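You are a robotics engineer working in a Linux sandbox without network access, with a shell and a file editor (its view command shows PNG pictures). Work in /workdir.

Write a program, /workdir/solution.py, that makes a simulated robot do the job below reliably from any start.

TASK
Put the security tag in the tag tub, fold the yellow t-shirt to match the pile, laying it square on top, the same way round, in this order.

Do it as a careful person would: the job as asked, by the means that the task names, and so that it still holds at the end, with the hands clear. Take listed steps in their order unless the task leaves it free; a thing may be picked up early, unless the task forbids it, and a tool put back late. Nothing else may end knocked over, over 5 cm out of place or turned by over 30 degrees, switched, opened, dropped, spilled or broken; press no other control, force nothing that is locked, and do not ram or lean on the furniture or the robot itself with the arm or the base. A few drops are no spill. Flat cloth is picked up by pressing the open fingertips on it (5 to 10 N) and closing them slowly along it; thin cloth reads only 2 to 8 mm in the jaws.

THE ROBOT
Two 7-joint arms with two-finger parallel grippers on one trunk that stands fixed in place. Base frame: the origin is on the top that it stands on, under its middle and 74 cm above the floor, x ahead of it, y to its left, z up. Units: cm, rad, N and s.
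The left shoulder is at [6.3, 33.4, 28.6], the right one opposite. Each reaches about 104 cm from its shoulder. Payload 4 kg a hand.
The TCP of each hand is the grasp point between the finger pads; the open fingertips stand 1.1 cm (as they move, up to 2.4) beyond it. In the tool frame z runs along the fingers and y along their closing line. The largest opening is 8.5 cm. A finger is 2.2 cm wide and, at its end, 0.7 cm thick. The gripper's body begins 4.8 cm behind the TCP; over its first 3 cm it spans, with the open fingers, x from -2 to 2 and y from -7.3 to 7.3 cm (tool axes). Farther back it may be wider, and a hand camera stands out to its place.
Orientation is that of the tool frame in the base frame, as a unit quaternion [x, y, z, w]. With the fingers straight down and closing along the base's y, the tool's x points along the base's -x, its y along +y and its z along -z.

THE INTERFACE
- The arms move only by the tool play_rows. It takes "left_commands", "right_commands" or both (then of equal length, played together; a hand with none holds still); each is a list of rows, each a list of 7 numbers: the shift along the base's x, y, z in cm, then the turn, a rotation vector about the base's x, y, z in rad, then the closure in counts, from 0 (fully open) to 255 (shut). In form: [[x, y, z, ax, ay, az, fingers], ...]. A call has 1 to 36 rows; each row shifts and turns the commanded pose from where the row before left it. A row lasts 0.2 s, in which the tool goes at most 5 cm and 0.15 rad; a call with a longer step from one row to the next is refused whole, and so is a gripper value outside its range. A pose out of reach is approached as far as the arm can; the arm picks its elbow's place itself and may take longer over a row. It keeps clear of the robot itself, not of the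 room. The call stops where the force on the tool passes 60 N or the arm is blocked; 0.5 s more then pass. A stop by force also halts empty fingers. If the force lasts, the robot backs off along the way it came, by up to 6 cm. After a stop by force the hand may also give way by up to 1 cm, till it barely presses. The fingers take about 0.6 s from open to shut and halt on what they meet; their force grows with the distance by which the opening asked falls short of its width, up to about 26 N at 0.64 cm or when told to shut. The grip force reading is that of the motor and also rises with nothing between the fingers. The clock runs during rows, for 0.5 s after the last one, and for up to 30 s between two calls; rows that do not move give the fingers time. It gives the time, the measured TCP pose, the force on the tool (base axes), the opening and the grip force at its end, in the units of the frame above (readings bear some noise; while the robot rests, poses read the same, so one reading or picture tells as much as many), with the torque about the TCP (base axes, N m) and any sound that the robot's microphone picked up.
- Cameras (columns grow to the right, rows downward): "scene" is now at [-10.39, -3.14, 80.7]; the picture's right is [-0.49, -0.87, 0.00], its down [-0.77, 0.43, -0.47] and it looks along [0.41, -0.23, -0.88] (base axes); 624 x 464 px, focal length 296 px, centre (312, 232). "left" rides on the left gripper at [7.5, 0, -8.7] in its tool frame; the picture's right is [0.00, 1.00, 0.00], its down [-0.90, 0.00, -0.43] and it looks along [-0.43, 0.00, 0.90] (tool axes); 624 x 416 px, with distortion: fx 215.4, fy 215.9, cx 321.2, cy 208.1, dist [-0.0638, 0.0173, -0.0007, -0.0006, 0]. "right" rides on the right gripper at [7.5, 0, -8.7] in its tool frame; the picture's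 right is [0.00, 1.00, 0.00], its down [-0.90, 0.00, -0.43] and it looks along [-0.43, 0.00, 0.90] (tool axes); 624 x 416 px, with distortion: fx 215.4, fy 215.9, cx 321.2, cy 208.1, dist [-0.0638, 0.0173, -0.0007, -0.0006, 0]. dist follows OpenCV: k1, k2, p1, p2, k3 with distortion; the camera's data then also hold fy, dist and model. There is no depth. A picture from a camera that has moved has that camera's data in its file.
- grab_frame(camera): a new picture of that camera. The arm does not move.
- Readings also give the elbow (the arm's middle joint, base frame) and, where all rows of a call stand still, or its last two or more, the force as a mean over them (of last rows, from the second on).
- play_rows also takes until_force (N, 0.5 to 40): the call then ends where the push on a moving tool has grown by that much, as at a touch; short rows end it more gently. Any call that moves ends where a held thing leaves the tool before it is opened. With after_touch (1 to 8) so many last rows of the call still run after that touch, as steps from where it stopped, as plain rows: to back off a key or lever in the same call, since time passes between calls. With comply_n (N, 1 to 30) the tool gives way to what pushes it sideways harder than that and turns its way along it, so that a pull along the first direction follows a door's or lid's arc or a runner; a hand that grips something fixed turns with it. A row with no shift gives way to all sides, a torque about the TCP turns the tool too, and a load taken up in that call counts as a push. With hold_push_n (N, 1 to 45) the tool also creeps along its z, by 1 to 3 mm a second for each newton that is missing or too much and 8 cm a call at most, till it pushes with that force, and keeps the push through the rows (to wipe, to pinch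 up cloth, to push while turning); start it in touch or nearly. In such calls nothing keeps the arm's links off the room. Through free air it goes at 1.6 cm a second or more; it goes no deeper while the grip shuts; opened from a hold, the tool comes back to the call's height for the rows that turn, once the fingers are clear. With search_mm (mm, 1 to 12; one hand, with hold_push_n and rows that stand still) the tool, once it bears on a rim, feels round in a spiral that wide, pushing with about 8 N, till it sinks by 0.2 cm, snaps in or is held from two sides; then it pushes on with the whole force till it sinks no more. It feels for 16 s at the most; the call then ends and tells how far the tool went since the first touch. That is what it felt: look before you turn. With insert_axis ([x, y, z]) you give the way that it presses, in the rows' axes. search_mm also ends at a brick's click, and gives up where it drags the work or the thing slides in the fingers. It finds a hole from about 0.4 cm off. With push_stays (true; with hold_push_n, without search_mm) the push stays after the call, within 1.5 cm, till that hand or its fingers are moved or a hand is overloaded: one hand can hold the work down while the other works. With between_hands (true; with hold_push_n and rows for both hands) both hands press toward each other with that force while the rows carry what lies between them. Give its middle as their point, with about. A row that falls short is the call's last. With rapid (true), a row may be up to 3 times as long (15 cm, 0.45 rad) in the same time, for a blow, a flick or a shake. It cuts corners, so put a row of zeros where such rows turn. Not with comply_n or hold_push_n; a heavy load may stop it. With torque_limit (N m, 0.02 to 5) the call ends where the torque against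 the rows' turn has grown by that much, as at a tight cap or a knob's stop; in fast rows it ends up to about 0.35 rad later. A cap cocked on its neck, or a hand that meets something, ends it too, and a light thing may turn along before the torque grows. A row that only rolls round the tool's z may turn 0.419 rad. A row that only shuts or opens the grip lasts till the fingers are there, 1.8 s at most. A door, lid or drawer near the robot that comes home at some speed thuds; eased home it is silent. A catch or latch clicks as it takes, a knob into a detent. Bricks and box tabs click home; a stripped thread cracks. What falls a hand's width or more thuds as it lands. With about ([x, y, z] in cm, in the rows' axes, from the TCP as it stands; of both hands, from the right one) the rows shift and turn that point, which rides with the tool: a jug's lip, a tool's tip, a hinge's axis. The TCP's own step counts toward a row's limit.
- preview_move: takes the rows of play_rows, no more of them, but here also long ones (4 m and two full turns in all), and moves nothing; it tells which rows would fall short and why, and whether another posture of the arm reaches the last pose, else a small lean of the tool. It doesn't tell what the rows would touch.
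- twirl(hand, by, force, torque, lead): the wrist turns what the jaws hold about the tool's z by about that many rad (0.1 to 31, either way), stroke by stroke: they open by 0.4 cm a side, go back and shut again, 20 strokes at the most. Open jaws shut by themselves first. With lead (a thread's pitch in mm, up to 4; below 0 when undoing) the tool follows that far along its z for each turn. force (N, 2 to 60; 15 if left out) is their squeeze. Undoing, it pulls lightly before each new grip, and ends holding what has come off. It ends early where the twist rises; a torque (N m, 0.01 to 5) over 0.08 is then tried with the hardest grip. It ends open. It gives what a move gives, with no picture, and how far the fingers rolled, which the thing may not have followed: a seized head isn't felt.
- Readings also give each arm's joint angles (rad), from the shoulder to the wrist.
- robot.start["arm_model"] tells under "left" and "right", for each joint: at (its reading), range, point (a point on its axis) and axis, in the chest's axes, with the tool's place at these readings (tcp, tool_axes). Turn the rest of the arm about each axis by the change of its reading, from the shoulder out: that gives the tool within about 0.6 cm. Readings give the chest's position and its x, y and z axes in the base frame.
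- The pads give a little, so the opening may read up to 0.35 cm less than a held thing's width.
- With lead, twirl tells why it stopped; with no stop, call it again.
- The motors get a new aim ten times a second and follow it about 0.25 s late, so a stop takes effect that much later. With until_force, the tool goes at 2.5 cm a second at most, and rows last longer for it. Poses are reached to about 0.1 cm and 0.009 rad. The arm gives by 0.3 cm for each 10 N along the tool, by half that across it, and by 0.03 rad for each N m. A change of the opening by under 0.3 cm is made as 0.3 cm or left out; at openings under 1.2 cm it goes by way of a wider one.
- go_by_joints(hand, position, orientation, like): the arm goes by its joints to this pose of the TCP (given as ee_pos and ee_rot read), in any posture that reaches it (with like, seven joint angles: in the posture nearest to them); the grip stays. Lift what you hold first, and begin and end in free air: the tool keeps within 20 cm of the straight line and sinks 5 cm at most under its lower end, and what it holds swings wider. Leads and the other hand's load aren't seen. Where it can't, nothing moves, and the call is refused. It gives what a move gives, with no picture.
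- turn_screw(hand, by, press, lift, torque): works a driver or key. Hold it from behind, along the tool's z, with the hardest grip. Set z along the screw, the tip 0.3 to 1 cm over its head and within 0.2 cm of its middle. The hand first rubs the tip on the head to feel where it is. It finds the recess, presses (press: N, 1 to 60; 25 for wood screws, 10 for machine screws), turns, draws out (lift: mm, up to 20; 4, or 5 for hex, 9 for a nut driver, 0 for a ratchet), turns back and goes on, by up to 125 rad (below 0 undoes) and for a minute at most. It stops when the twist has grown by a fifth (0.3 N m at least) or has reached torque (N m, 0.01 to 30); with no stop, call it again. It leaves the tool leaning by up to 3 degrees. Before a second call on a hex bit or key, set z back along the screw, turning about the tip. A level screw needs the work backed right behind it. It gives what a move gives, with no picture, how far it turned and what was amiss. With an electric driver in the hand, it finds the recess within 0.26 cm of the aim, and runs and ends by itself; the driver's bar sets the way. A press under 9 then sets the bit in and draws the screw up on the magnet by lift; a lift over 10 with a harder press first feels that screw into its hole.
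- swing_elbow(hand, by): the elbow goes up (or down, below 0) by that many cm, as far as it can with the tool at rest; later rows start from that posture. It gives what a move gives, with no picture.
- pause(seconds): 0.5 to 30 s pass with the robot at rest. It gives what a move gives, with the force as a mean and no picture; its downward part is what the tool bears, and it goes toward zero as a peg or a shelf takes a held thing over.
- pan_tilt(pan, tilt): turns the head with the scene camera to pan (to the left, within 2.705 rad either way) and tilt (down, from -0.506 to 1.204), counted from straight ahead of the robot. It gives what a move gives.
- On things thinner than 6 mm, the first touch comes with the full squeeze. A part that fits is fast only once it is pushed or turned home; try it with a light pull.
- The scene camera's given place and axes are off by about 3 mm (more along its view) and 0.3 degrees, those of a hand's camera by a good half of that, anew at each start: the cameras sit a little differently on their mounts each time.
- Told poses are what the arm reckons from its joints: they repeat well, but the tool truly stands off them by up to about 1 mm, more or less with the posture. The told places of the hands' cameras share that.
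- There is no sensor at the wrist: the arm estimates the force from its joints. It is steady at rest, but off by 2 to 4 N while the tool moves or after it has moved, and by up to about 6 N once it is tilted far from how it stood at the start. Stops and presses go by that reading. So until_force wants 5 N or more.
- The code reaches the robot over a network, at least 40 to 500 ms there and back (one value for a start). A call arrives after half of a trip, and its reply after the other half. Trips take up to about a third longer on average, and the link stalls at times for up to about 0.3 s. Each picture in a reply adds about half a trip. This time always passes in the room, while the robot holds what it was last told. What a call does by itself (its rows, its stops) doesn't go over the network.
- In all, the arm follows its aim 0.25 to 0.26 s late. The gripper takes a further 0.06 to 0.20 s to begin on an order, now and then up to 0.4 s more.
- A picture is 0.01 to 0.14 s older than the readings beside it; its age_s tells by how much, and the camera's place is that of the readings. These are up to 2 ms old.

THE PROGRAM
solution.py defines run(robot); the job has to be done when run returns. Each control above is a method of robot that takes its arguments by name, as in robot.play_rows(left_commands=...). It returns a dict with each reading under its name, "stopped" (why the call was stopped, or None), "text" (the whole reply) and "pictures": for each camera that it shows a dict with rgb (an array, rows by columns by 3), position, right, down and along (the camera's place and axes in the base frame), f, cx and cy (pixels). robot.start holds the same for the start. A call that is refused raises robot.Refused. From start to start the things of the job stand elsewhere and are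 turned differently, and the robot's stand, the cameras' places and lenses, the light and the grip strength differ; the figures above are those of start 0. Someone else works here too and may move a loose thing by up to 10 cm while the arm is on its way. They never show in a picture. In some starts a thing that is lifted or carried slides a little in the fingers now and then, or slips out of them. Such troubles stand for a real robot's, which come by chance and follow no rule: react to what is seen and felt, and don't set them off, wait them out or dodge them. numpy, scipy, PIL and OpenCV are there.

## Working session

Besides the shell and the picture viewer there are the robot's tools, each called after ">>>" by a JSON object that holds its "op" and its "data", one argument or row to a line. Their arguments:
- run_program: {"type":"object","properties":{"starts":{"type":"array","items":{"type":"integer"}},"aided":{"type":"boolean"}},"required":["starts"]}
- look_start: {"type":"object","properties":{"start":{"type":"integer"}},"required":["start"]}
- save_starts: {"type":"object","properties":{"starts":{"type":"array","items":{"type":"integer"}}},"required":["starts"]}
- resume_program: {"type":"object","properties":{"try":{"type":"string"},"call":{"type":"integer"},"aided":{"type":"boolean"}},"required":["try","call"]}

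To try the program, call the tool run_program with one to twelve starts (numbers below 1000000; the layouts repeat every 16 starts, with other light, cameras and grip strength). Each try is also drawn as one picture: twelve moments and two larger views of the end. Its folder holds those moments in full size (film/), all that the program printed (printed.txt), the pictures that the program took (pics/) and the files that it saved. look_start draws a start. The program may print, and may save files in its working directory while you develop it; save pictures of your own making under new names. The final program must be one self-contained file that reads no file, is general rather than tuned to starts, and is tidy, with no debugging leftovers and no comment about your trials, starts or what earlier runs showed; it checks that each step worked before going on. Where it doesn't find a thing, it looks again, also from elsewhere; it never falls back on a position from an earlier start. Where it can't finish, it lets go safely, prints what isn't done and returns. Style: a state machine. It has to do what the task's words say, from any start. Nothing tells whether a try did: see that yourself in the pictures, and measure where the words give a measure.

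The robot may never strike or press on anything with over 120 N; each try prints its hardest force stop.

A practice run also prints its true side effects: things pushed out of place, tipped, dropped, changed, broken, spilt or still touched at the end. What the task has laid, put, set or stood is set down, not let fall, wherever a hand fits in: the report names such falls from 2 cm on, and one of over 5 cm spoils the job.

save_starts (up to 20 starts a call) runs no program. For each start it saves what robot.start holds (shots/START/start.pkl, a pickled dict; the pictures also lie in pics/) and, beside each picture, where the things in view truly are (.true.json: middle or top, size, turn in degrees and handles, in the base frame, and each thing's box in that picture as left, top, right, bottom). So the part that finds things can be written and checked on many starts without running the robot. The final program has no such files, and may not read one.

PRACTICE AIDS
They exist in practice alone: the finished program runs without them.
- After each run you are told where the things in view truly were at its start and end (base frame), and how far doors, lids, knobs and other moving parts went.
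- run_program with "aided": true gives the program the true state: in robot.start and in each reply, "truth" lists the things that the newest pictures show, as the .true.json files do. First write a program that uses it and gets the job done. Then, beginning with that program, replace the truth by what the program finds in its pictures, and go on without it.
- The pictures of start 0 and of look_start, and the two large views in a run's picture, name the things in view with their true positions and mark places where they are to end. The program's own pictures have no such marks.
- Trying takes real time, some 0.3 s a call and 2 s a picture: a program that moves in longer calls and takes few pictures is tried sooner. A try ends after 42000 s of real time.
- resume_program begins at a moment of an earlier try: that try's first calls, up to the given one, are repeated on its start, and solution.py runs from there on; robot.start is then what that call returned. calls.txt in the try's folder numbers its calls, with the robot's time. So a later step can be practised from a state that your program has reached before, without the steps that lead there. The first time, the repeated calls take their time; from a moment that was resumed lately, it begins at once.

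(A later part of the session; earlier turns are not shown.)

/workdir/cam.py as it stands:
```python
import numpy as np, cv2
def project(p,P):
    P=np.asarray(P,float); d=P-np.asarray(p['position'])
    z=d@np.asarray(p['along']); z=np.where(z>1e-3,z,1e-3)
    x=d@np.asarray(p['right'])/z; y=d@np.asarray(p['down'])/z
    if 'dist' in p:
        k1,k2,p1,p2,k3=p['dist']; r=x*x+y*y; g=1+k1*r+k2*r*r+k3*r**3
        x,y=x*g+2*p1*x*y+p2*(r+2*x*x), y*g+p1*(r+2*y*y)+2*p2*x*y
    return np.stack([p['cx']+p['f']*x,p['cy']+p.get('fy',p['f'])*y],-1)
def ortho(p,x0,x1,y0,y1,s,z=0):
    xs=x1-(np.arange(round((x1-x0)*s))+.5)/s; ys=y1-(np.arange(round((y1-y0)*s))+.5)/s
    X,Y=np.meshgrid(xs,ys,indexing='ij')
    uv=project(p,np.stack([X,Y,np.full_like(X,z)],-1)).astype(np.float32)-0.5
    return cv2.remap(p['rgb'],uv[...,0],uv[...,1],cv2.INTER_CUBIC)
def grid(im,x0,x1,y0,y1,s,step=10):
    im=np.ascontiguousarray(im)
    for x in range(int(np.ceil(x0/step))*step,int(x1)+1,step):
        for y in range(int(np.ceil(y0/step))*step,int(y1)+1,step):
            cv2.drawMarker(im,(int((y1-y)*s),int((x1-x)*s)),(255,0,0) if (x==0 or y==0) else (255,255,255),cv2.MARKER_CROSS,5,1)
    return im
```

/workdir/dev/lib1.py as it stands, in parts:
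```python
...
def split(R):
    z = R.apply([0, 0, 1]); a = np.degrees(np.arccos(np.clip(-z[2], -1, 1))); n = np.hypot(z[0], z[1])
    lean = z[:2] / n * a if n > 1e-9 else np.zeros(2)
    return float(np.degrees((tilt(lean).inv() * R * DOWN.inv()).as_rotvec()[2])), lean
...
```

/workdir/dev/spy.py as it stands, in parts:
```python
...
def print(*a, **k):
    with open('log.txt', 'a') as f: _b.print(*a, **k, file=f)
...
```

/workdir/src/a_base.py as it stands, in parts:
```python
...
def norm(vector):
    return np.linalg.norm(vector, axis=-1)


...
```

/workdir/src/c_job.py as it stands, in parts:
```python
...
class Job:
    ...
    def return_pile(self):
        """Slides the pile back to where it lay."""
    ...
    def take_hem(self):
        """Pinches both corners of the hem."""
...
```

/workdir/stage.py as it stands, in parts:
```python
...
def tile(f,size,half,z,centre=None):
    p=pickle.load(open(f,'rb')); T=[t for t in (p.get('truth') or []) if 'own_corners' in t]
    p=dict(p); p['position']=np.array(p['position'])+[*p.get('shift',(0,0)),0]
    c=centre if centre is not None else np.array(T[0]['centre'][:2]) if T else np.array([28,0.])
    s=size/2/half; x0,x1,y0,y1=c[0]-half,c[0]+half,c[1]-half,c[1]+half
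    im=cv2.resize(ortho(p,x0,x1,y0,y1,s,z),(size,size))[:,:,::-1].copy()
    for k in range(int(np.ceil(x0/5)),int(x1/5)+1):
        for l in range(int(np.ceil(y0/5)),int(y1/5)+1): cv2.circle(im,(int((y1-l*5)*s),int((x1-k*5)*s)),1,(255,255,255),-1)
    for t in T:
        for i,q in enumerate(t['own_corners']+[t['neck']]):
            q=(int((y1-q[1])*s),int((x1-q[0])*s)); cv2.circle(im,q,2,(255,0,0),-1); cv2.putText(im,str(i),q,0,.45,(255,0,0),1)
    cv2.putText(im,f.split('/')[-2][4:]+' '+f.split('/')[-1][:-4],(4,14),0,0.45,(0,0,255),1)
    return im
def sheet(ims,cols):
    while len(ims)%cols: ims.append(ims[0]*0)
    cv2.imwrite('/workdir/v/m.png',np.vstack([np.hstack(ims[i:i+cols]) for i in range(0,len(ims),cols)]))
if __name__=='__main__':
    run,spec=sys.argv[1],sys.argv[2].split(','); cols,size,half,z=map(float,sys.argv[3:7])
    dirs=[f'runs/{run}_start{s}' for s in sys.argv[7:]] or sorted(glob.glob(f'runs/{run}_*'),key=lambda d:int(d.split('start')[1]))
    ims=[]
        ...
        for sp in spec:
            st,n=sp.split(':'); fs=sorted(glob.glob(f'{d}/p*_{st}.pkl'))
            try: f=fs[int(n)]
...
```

View /workdir/v/m.png

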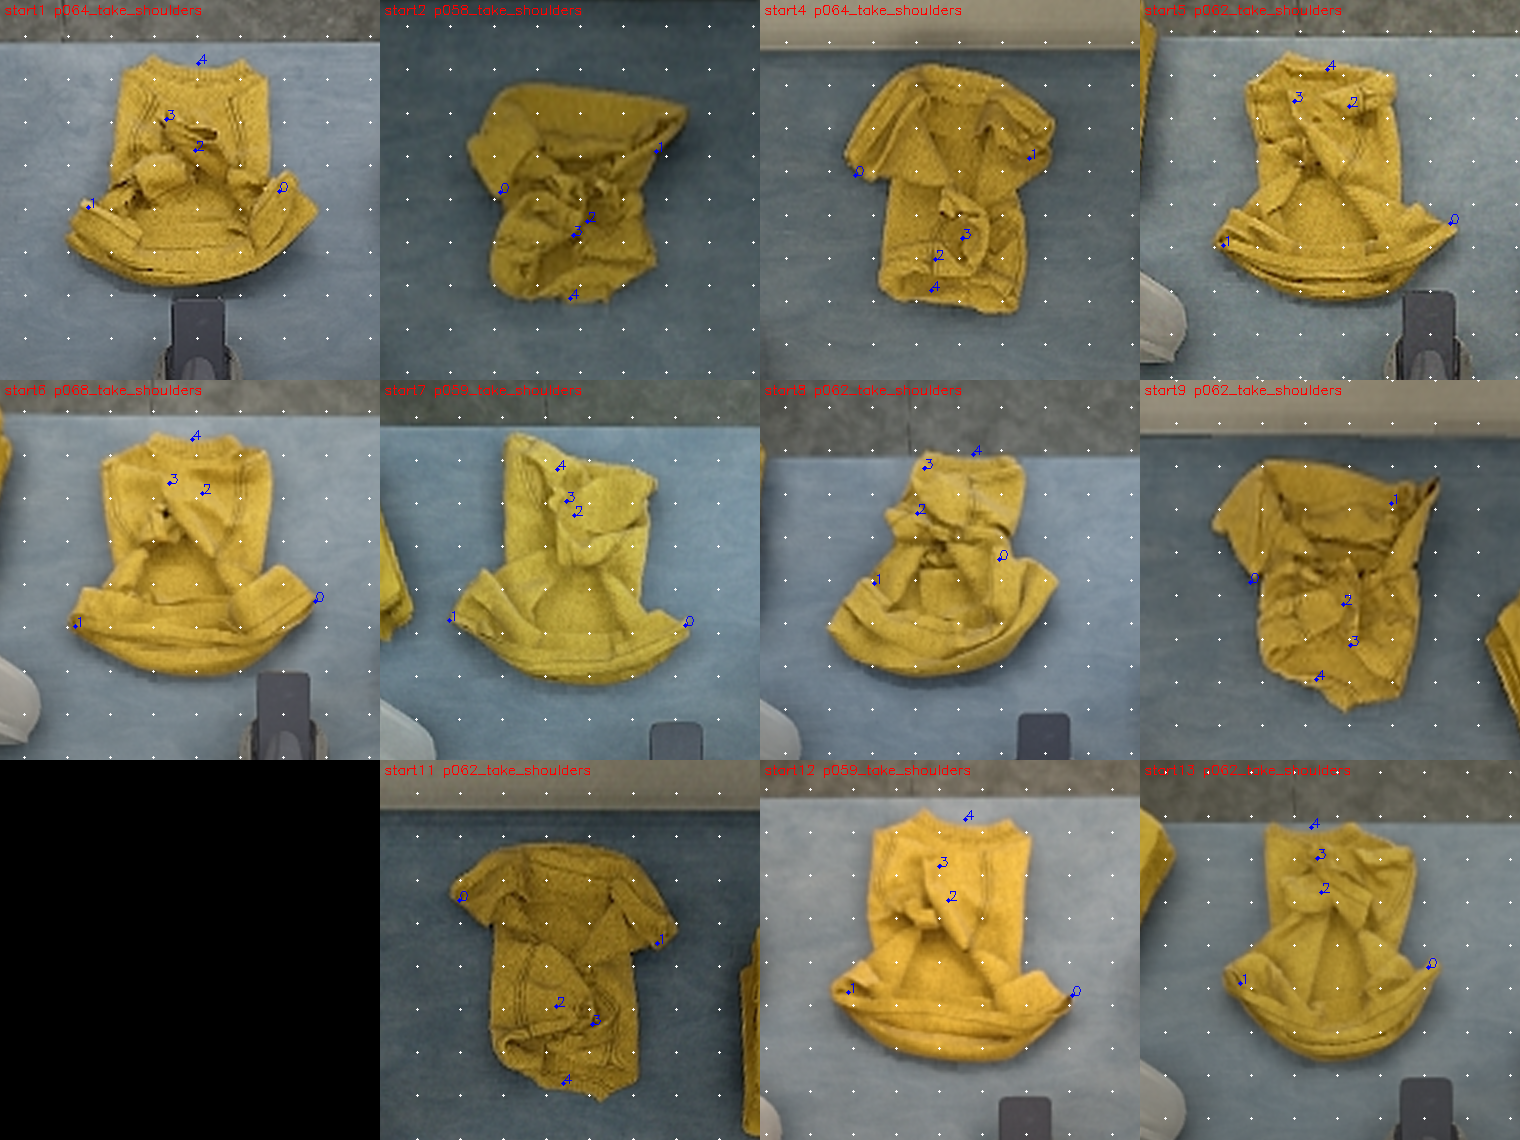

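```bash
cd /workdir && cat > hangv.py <<'EOF'
# usage: hangv.py run spec cols size half starts : perspective crops round the shirt
import sys,pickle,glob,numpy as np,cv2
from cam import *
from stage import sheet
def tile(f,size,half):
    p=pickle.load(open(f,'rb')); T=[t for t in (p.get('truth') or []) if 'own_corners' in t]
    P=np.array(T[0]['centre'],float) if T else np.array([*p['pile'][0],7.])
    c=project(p,P); r=half*p['f']/np.linalg.norm(P-p['position'])
    M=np.array([[size/2/r,0,size/2-c[0]*size/2/r],[0,size/2/r,size/2-c[1]*size/2/r]])
    im=cv2.warpAffine(p['rgb'][:,:,::-1],M,(size,size),flags=cv2.INTER_CUBIC)
    for t in T:
        for i,q in enumerate(t['own_corners']+[t['neck']]):
            q=project(p,q)-.5; q=tuple(int(x) for x in M@[*q,1]); cv2.circle(im,q,2,(255,0,0),-1); cv2.putText(im,str(i),q,0,.45,(255,0,0),1)
    cv2.putText(im,f.split('/')[-2][4:]+' '+f.split('/')[-1][:-4],(4,14),0,0.45,(0,0,255),1); return im
if __name__=='__main__':
    run,spec=sys.argv[1],sys.argv[2].split(','); cols,size,half=map(float,sys.argv[3:6])
    dirs=[f'runs/{run}_start{s}' for s in sys.argv[6:]] or sorted(glob.glob(f'runs/{run}_*'),key=lambda d:int(d.split('start')[1]))
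    ims=[]
    for d in dirs:
        for sp in spec:
            st,n=sp.split(':'); fs=sorted(glob.glob(f'{d}/p*_{st}.pkl'))
            try: ims.append(tile(fs[int(n)],int(size),half))
            except IndexError: ims.append(np.zeros((int(size),int(size),3),np.uint8))
    sheet(ims,int(cols))
EOF
python hangv.py 015 hang:0,lay_on_pile:0,lay_on_pile:1,inspect:0 4 380 22 12 2 11 6; for s in 1 2 4 5 6 8 9 11 12 13; do echo $s $(grep -A3 '^== hang' runs/015_start$s/log.txt | grep shirt | head -1 | cut -c12-150); done
```

```text
1 hem [[19.1, -0.7, 9.8], [20.9, 4.7, 11.2]] slv [[24.7, 0.9, 41.6], [25.8, 0.8, 39.0]] neck [27.3, 0.3, 47.4] top 50.4 open 0.09
2 hem [[44.5, -10.0, 16.4], [45.2, -6.4, 12.6]] slv [[41.9, -6.8, 43.4], [44.5, 2.9, 38.5]] neck [38.1, -4.2, 47.6] top 49.6 open 0.11
4 hem [[45.8, -3.2, 13.7], [49.4, -11.2, 15.4]] slv [[41.0, -7.0, 46.5], [45.6, 1.2, 40.6]] neck [38.7, -5.7, 46.1] top 51.2 open 0.11
5 hem [[24.9, 10.8, 9.3], [22.9, 20.0, 7.3]] slv [[24.0, 23.9, 30.9], [25.7, 13.7, 37.1]] neck [28.9, 12.0, 46.8] top 48.5 open 0.11
6 hem [[24.0, -1.3, 10.3], [19.1, 18.5, 8.3]] slv [[25.9, 11.6, 38.6], [23.9, 9.3, 41.5]] neck [27.7, 10.3, 48.2] top 49.0 open 0.13
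8 hem [[29.2, 20.5, 15.9], [28.6, 12.1, 5.0]] slv [[30.9, 0.9, 21.9], [29.1, 15.0, 49.3]] neck [31.8, 3.2, 46.0] top 50.5 open 0.11
9 hem [[41.6, -10.1, 6.4], [41.5, -19.8, 13.3]] slv [[41.7, -16.3, 42.0], [46.4, -7.2, 25.8]] neck [38.8, -11.2, 46.7] top 50.0 open 0.13
11 hem [[40.8, -5.3, 5.8], [41.1, -15.7, 10.5]] slv [[39.8, -15.9, 39.5], [41.0, -4.5, 29.2]] neck [34.2, -12.4, 47.3] top 49.8 open 0.11
12 hem [[26.8, -0.3, 9.0], [26.1, 6.6, 11.3]] slv [[30.3, 8.5, 41.5], [28.8, 8.6, 39.8]] neck [32.7, 6.4, 47.7] top 48.9 open 0.1
13 hem [[20.8, 2.4, 14.0], [23.0, 14.7, 10.8]] slv [[24.7, 20.4, 37.9], [23.3, 6.3, 47.1]] neck [29.0, 13.5, 47.2] top 50.2 open 0.11
```

View /workdir/v/m.png

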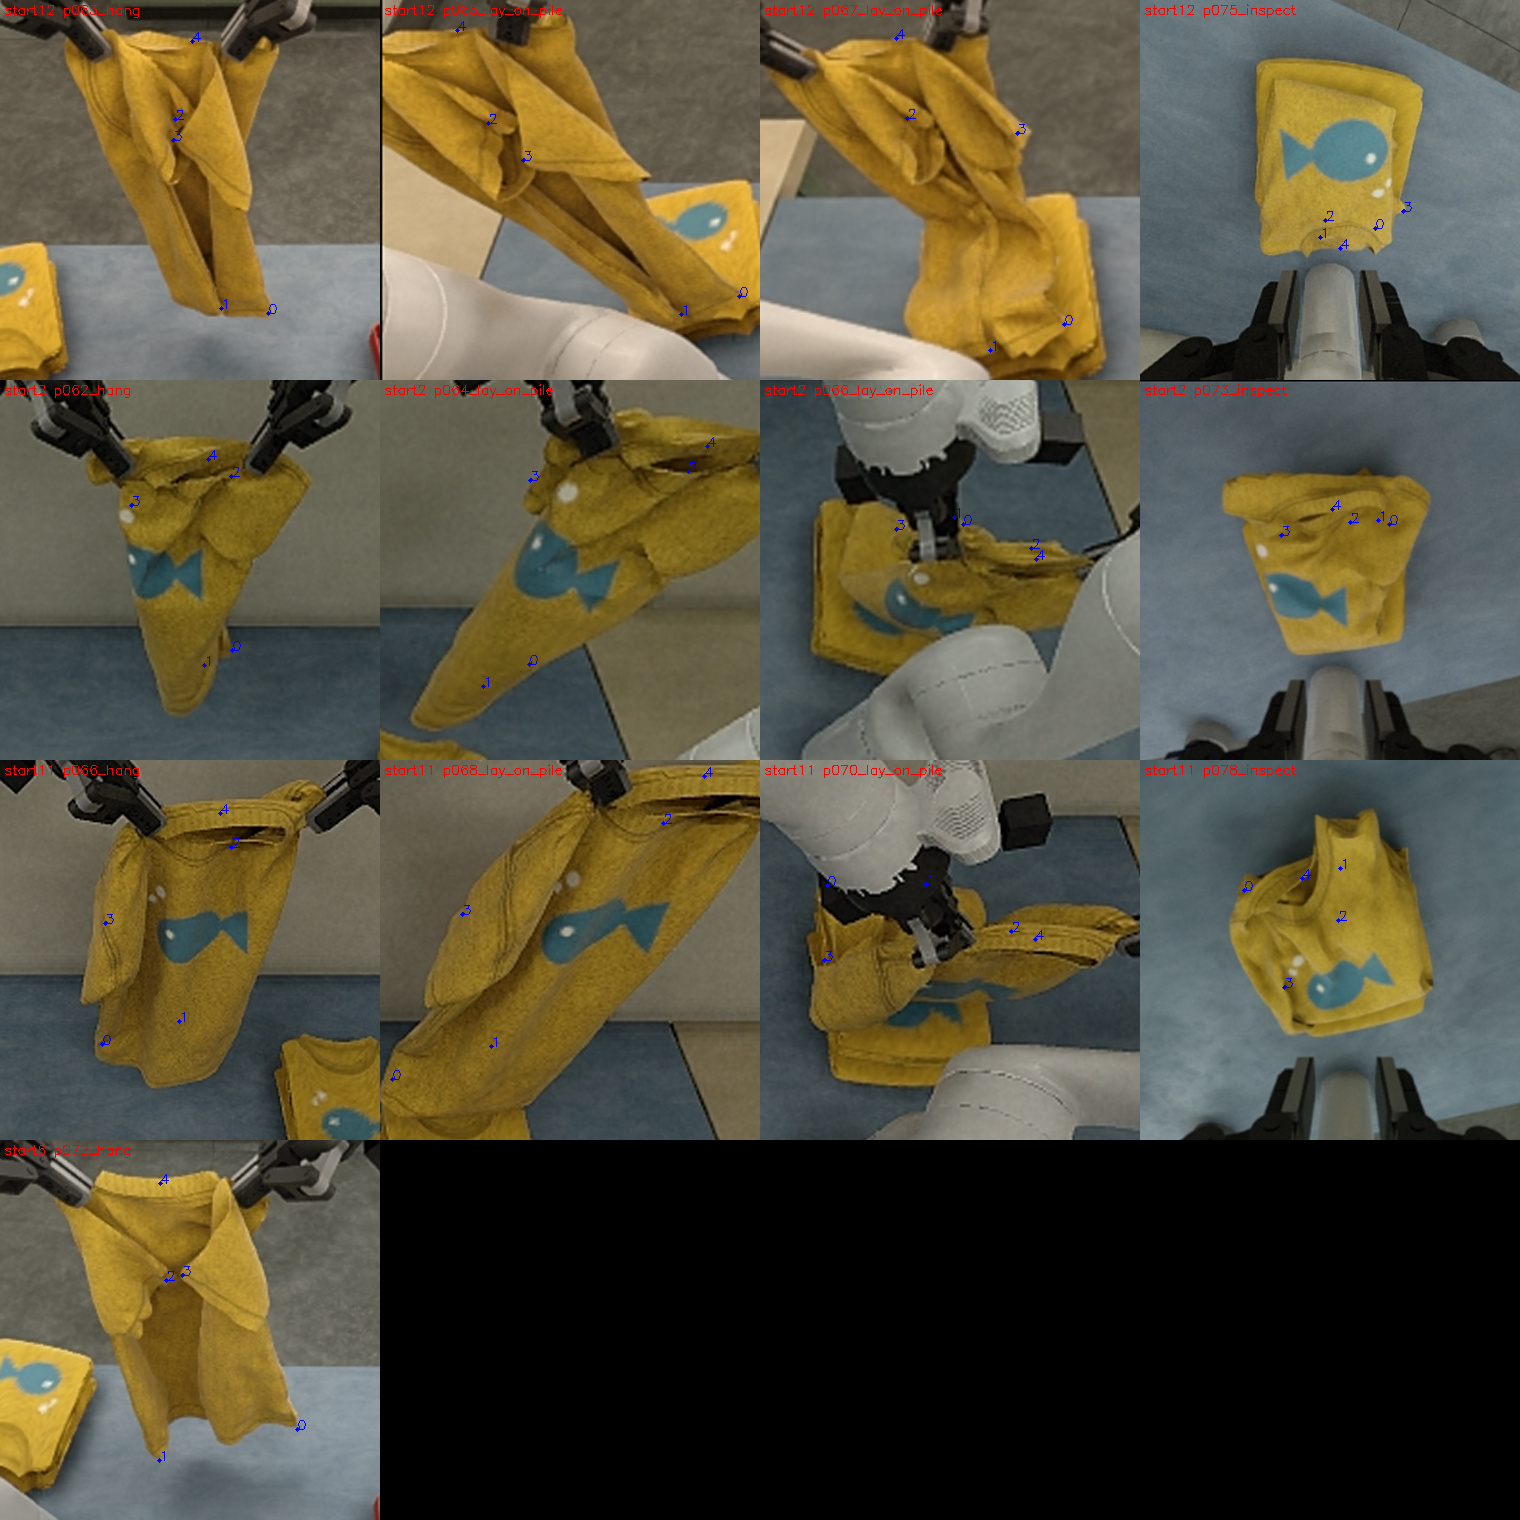

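```bash
cd /workdir && python - <<'EOF'
from stage import *
ims=[]
for f in ['runs/015_start12/p075_inspect.pkl',sorted(glob.glob('runs/015_start12/p*return_pile.pkl'))[0]]:
    p=pickle.load(open(f,'rb')); 
    for t in p['truth']:
        if 'shirt' in t['name']: print({k:v for k,v in t.items() if k not in ('box','own_corners')})
    ims.append(tile(f,380,16,8.5,p['pile'][0]))
for s in (2,4,9,11,5,7): ims.append(tile(sorted(glob.glob(f'runs/015_start{s}/p*take_hem.pkl'))[0],380,25,0.5))
sheet(ims,4)
EOF
sed -n '/^== spread/,/^== fold_sides/p' runs/015_start2/log.txt | cut -c1-260 | grep -v "pile \["
```

```text
{'name': 'yellow t-shirt', 'centre': [28.9, 41.7, 8.3], 'corners': [[39.4, 38.8, 8.7], [37.8, 50.4, 7.9], [17.6, 46.8, 9.0], [21.3, 32.1, 8.1]], 'top_z': 11.5, 'lies_open': 0.22, 'neck': [19.8, 36.7, 6.9]}
{'name': 'folded yellow t-shirt', 'centre': [29.7, 41.5, 5.2], 'size': [18.9, 22.9, 2.1], 'yaw': 104.0, 'tilt': 0, 'foot_top_z': [4.2, 6.2]}
{'name': 'folded yellow t-shirt', 'centre': [29.0, 41.7, 3.1], 'size': [18.9, 22.9, 2.1], 'yaw': 105.0, 'tilt': 0, 'foot_top_z': [1.8, 4.3]}
{'name': 'folded yellow t-shirt', 'centre': [28.5, 41.2, 1.0], 'size': [18.9, 22.9, 2.1], 'yaw': 103.0, 'tilt': 0, 'foot_top_z': [-0.2, 2.2]}
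{'name': 'yellow t-shirt', 'centre': [25.2, 60.5, 8.3], 'corners': [[35.4, 56.8, 8.7], [34.8, 68.5, 7.9], [14.2, 66.4, 9.0], [16.9, 51.4, 8.1]], 'top_z': 11.5, 'lies_open': 0.22, 'neck': [15.8, 56.1, 6.9]}
{'name': 'folded yellow t-shirt', 'centre': [25.9, 60.2, 5.2], 'size': [18.9, 22.9, 2.1], 'yaw': 99.0, 'tilt': 0, 'foot_top_z': [4.2, 6.2]}
{'name': 'folded yellow t-shirt', 'centre': [25.2, 59.9, 3.1], 'size': [18.9, 22.9, 2.1], 'yaw': 101.0, 'tilt': 0, 'foot_top_z': [1.8, 4.3]}
{'name': 'folded yellow t-shirt', 'centre': [24.8, 59.7, 1.0], 'size': [18.9, 22.9, 2.1], 'yaw': 100.0, 'tilt': 0, 'foot_top_z': [-0.2, 2.2]}
== spread
#27 t=73.3 real=183   l [27.6,18.2,40.0] 90 [0,0] F1 w0.43 q[0.4,-0.1,-0.1,1.6,-0.0,1.7,1.0] n19 r [27.6,-21.8,33.6] 107 [0,0] F2 w0.29 q[1.3,-0.2,0.6,1.9,0.1,1.5,-2.0] n19
      shirt hem [[29.3, 13.7, 8.8], [26.8, -16.9, 8.2]] slv [[27.0, -19.1, 33.6], [27.5, 19.5, 39.9]] neck [22.9, -0.1, 24.4] top 41.6 open 0.21
#28 t=77.9 real=185   l [50.5,12.1,1.6] 90 [0,0] F1 w0.43 q[0.4,0.8,-0.0,1.7,0.0,0.7,1.1] n16 r [50.6,-15.8,1.6] 108 [0,0] F2 w0.29 q[0.8,0.8,0.6,1.8,-0.6,0.8,-1.1] n16
      shirt hem [[31.6, 14.0, 0.2], [30.1, -17.7, 0.4]] slv [[50.3, -13.2, 2.3], [50.4, 13.5, 1.4]] neck [42.5, -0.3, 0.6] top 4.9 open 0.55
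#29 t=80.0 real=61   l [50.6,13.8,10.4] 90 [0,0] F3 w2.68 q[0.4,0.6,-0.0,1.6,0.0,0.9,1.2] n7 r [50.6,-17.4,10.5] 108 [0,0] F2 w2.75 q[0.8,0.7,0.7,1.7,-0.5,1.0,-1.1] n7
      shirt hem [[31.6, 14.0, 0.2], [30.3, -17.9, 0.4]] slv [[50.3, -14.6, 2.9], [49.2, 13.8, 1.3]] neck [42.5, -0.3, 0.6] top 5.5 open 0.55
#30 t=84.2 real=25   l [40.1,58.0,28.0] 195 [0,0] F1 w2.68 q[-0.2,0.3,0.5,1.5,-0.2,1.3,0.5] n17 r [40.1,-58.0,28.1] 165 [0,0] F2 w2.75 q[-0.1,0.3,0.7,1.6,-0.2,1.3,0.6] n17
== take_hem
#31 t=None real=2 grab_frame scene
#32 t=88.5 real=9   l [32.3,11.9,15.1] 88 [0,0] F1 w4.81 q[0.6,0.3,-0.1,2.0,0.1,0.8,0.9] n16 r [31.5,-15.6,15.1] 269 [0,0] F2 w4.88 q[0.6,0.2,0.0,2.1,-0.0,0.8,1.0] n16
#33 t=91.7 real=69   l [32.4,11.9,0.2] 88 [0,0] F4 w0.4 q[0.6,0.6,-0.1,2.2,0.1,0.3,0.8] n13 r [31.6,-15.5,0.2] 268 [0,0] F5 w0.32 q[0.6,0.6,0.0,2.3,-0.0,0.2,1.0] n13
      shirt hem [[32.3, 13.8, 0.4], [30.6, -17.2, 1.0]] slv [[48.6, -15.3, 2.8], [47.5, 13.6, 1.0]] neck [41.0, -0.3, 0.8] top 5.4 open 0.52
== lay_flat
#34 t=96.3 real=150   l [26.1,12.0,44.0] 90 [0,0] F1 w0.4 q[0.5,-0.0,-0.2,1.4,-0.0,1.8,0.8] n20 r [26.1,-15.7,44.1] 270 [0,0] F1 w0.32 q[0.6,-0.1,-0.1,1.4,-0.0,1.8,0.9] n20
      shirt hem [[25.9, 13.9, 44.2], [25.1, -17.3, 44.7]] slv [[31.2, -21.4, 14.0], [28.3, 12.4, 11.7]] neck [27.0, -2.7, 4.2] top 45.7 open 0.17
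#35 t=103.1 real=184   l [55.0,12.0,2.0] 90 [20,0] F2 w0.4 q[0.6,0.7,0.1,1.9,0.4,0.2,0.7] n30 r [55.1,-15.6,2.1] 270 [20,0] F3 w0.32 q[0.5,0.7,0.2,2.0,0.2,0.2,0.9] n30
      shirt hem [[54.9, 13.8, 2.1], [54.0, -17.2, 2.4]] slv [[40.2, -20.5, 0.8], [39.9, 11.6, 0.5]] neck [32.7, -4.0, 0.2] top 4.1 open 0.56
#36 t=105.3 real=101   l [55.1,12.3,10.9] 90 [20,0] F2 w2.72 q[0.5,0.5,0.0,1.8,0.3,0.5,0.8] n7 r [55.1,-15.9,10.9] 270 [20,0] F3 w2.72 q[0.5,0.5,0.1,1.9,0.2,0.4,1.0] n7
      shirt hem [[52.5, 13.6, 0.2], [51.6, -17.1, 0.7]] slv [[40.2, -20.5, 0.8], [39.9, 11.6, 0.5]] neck [32.7, -4.0, 0.2] top 4.4 open 0.56
#37 t=109.5 real=18   l [40.1,58.0,28.1] 195 [0,0] F3 w2.72 q[-0.3,0.3,0.5,1.5,-0.1,1.3,0.5] n17 r [40.1,-57.9,28.1] 165 [0,0] F2 w2.72 q[-0.2,0.3,0.6,1.6,-0.2,1.3,0.6] n17
== fold_sides
```

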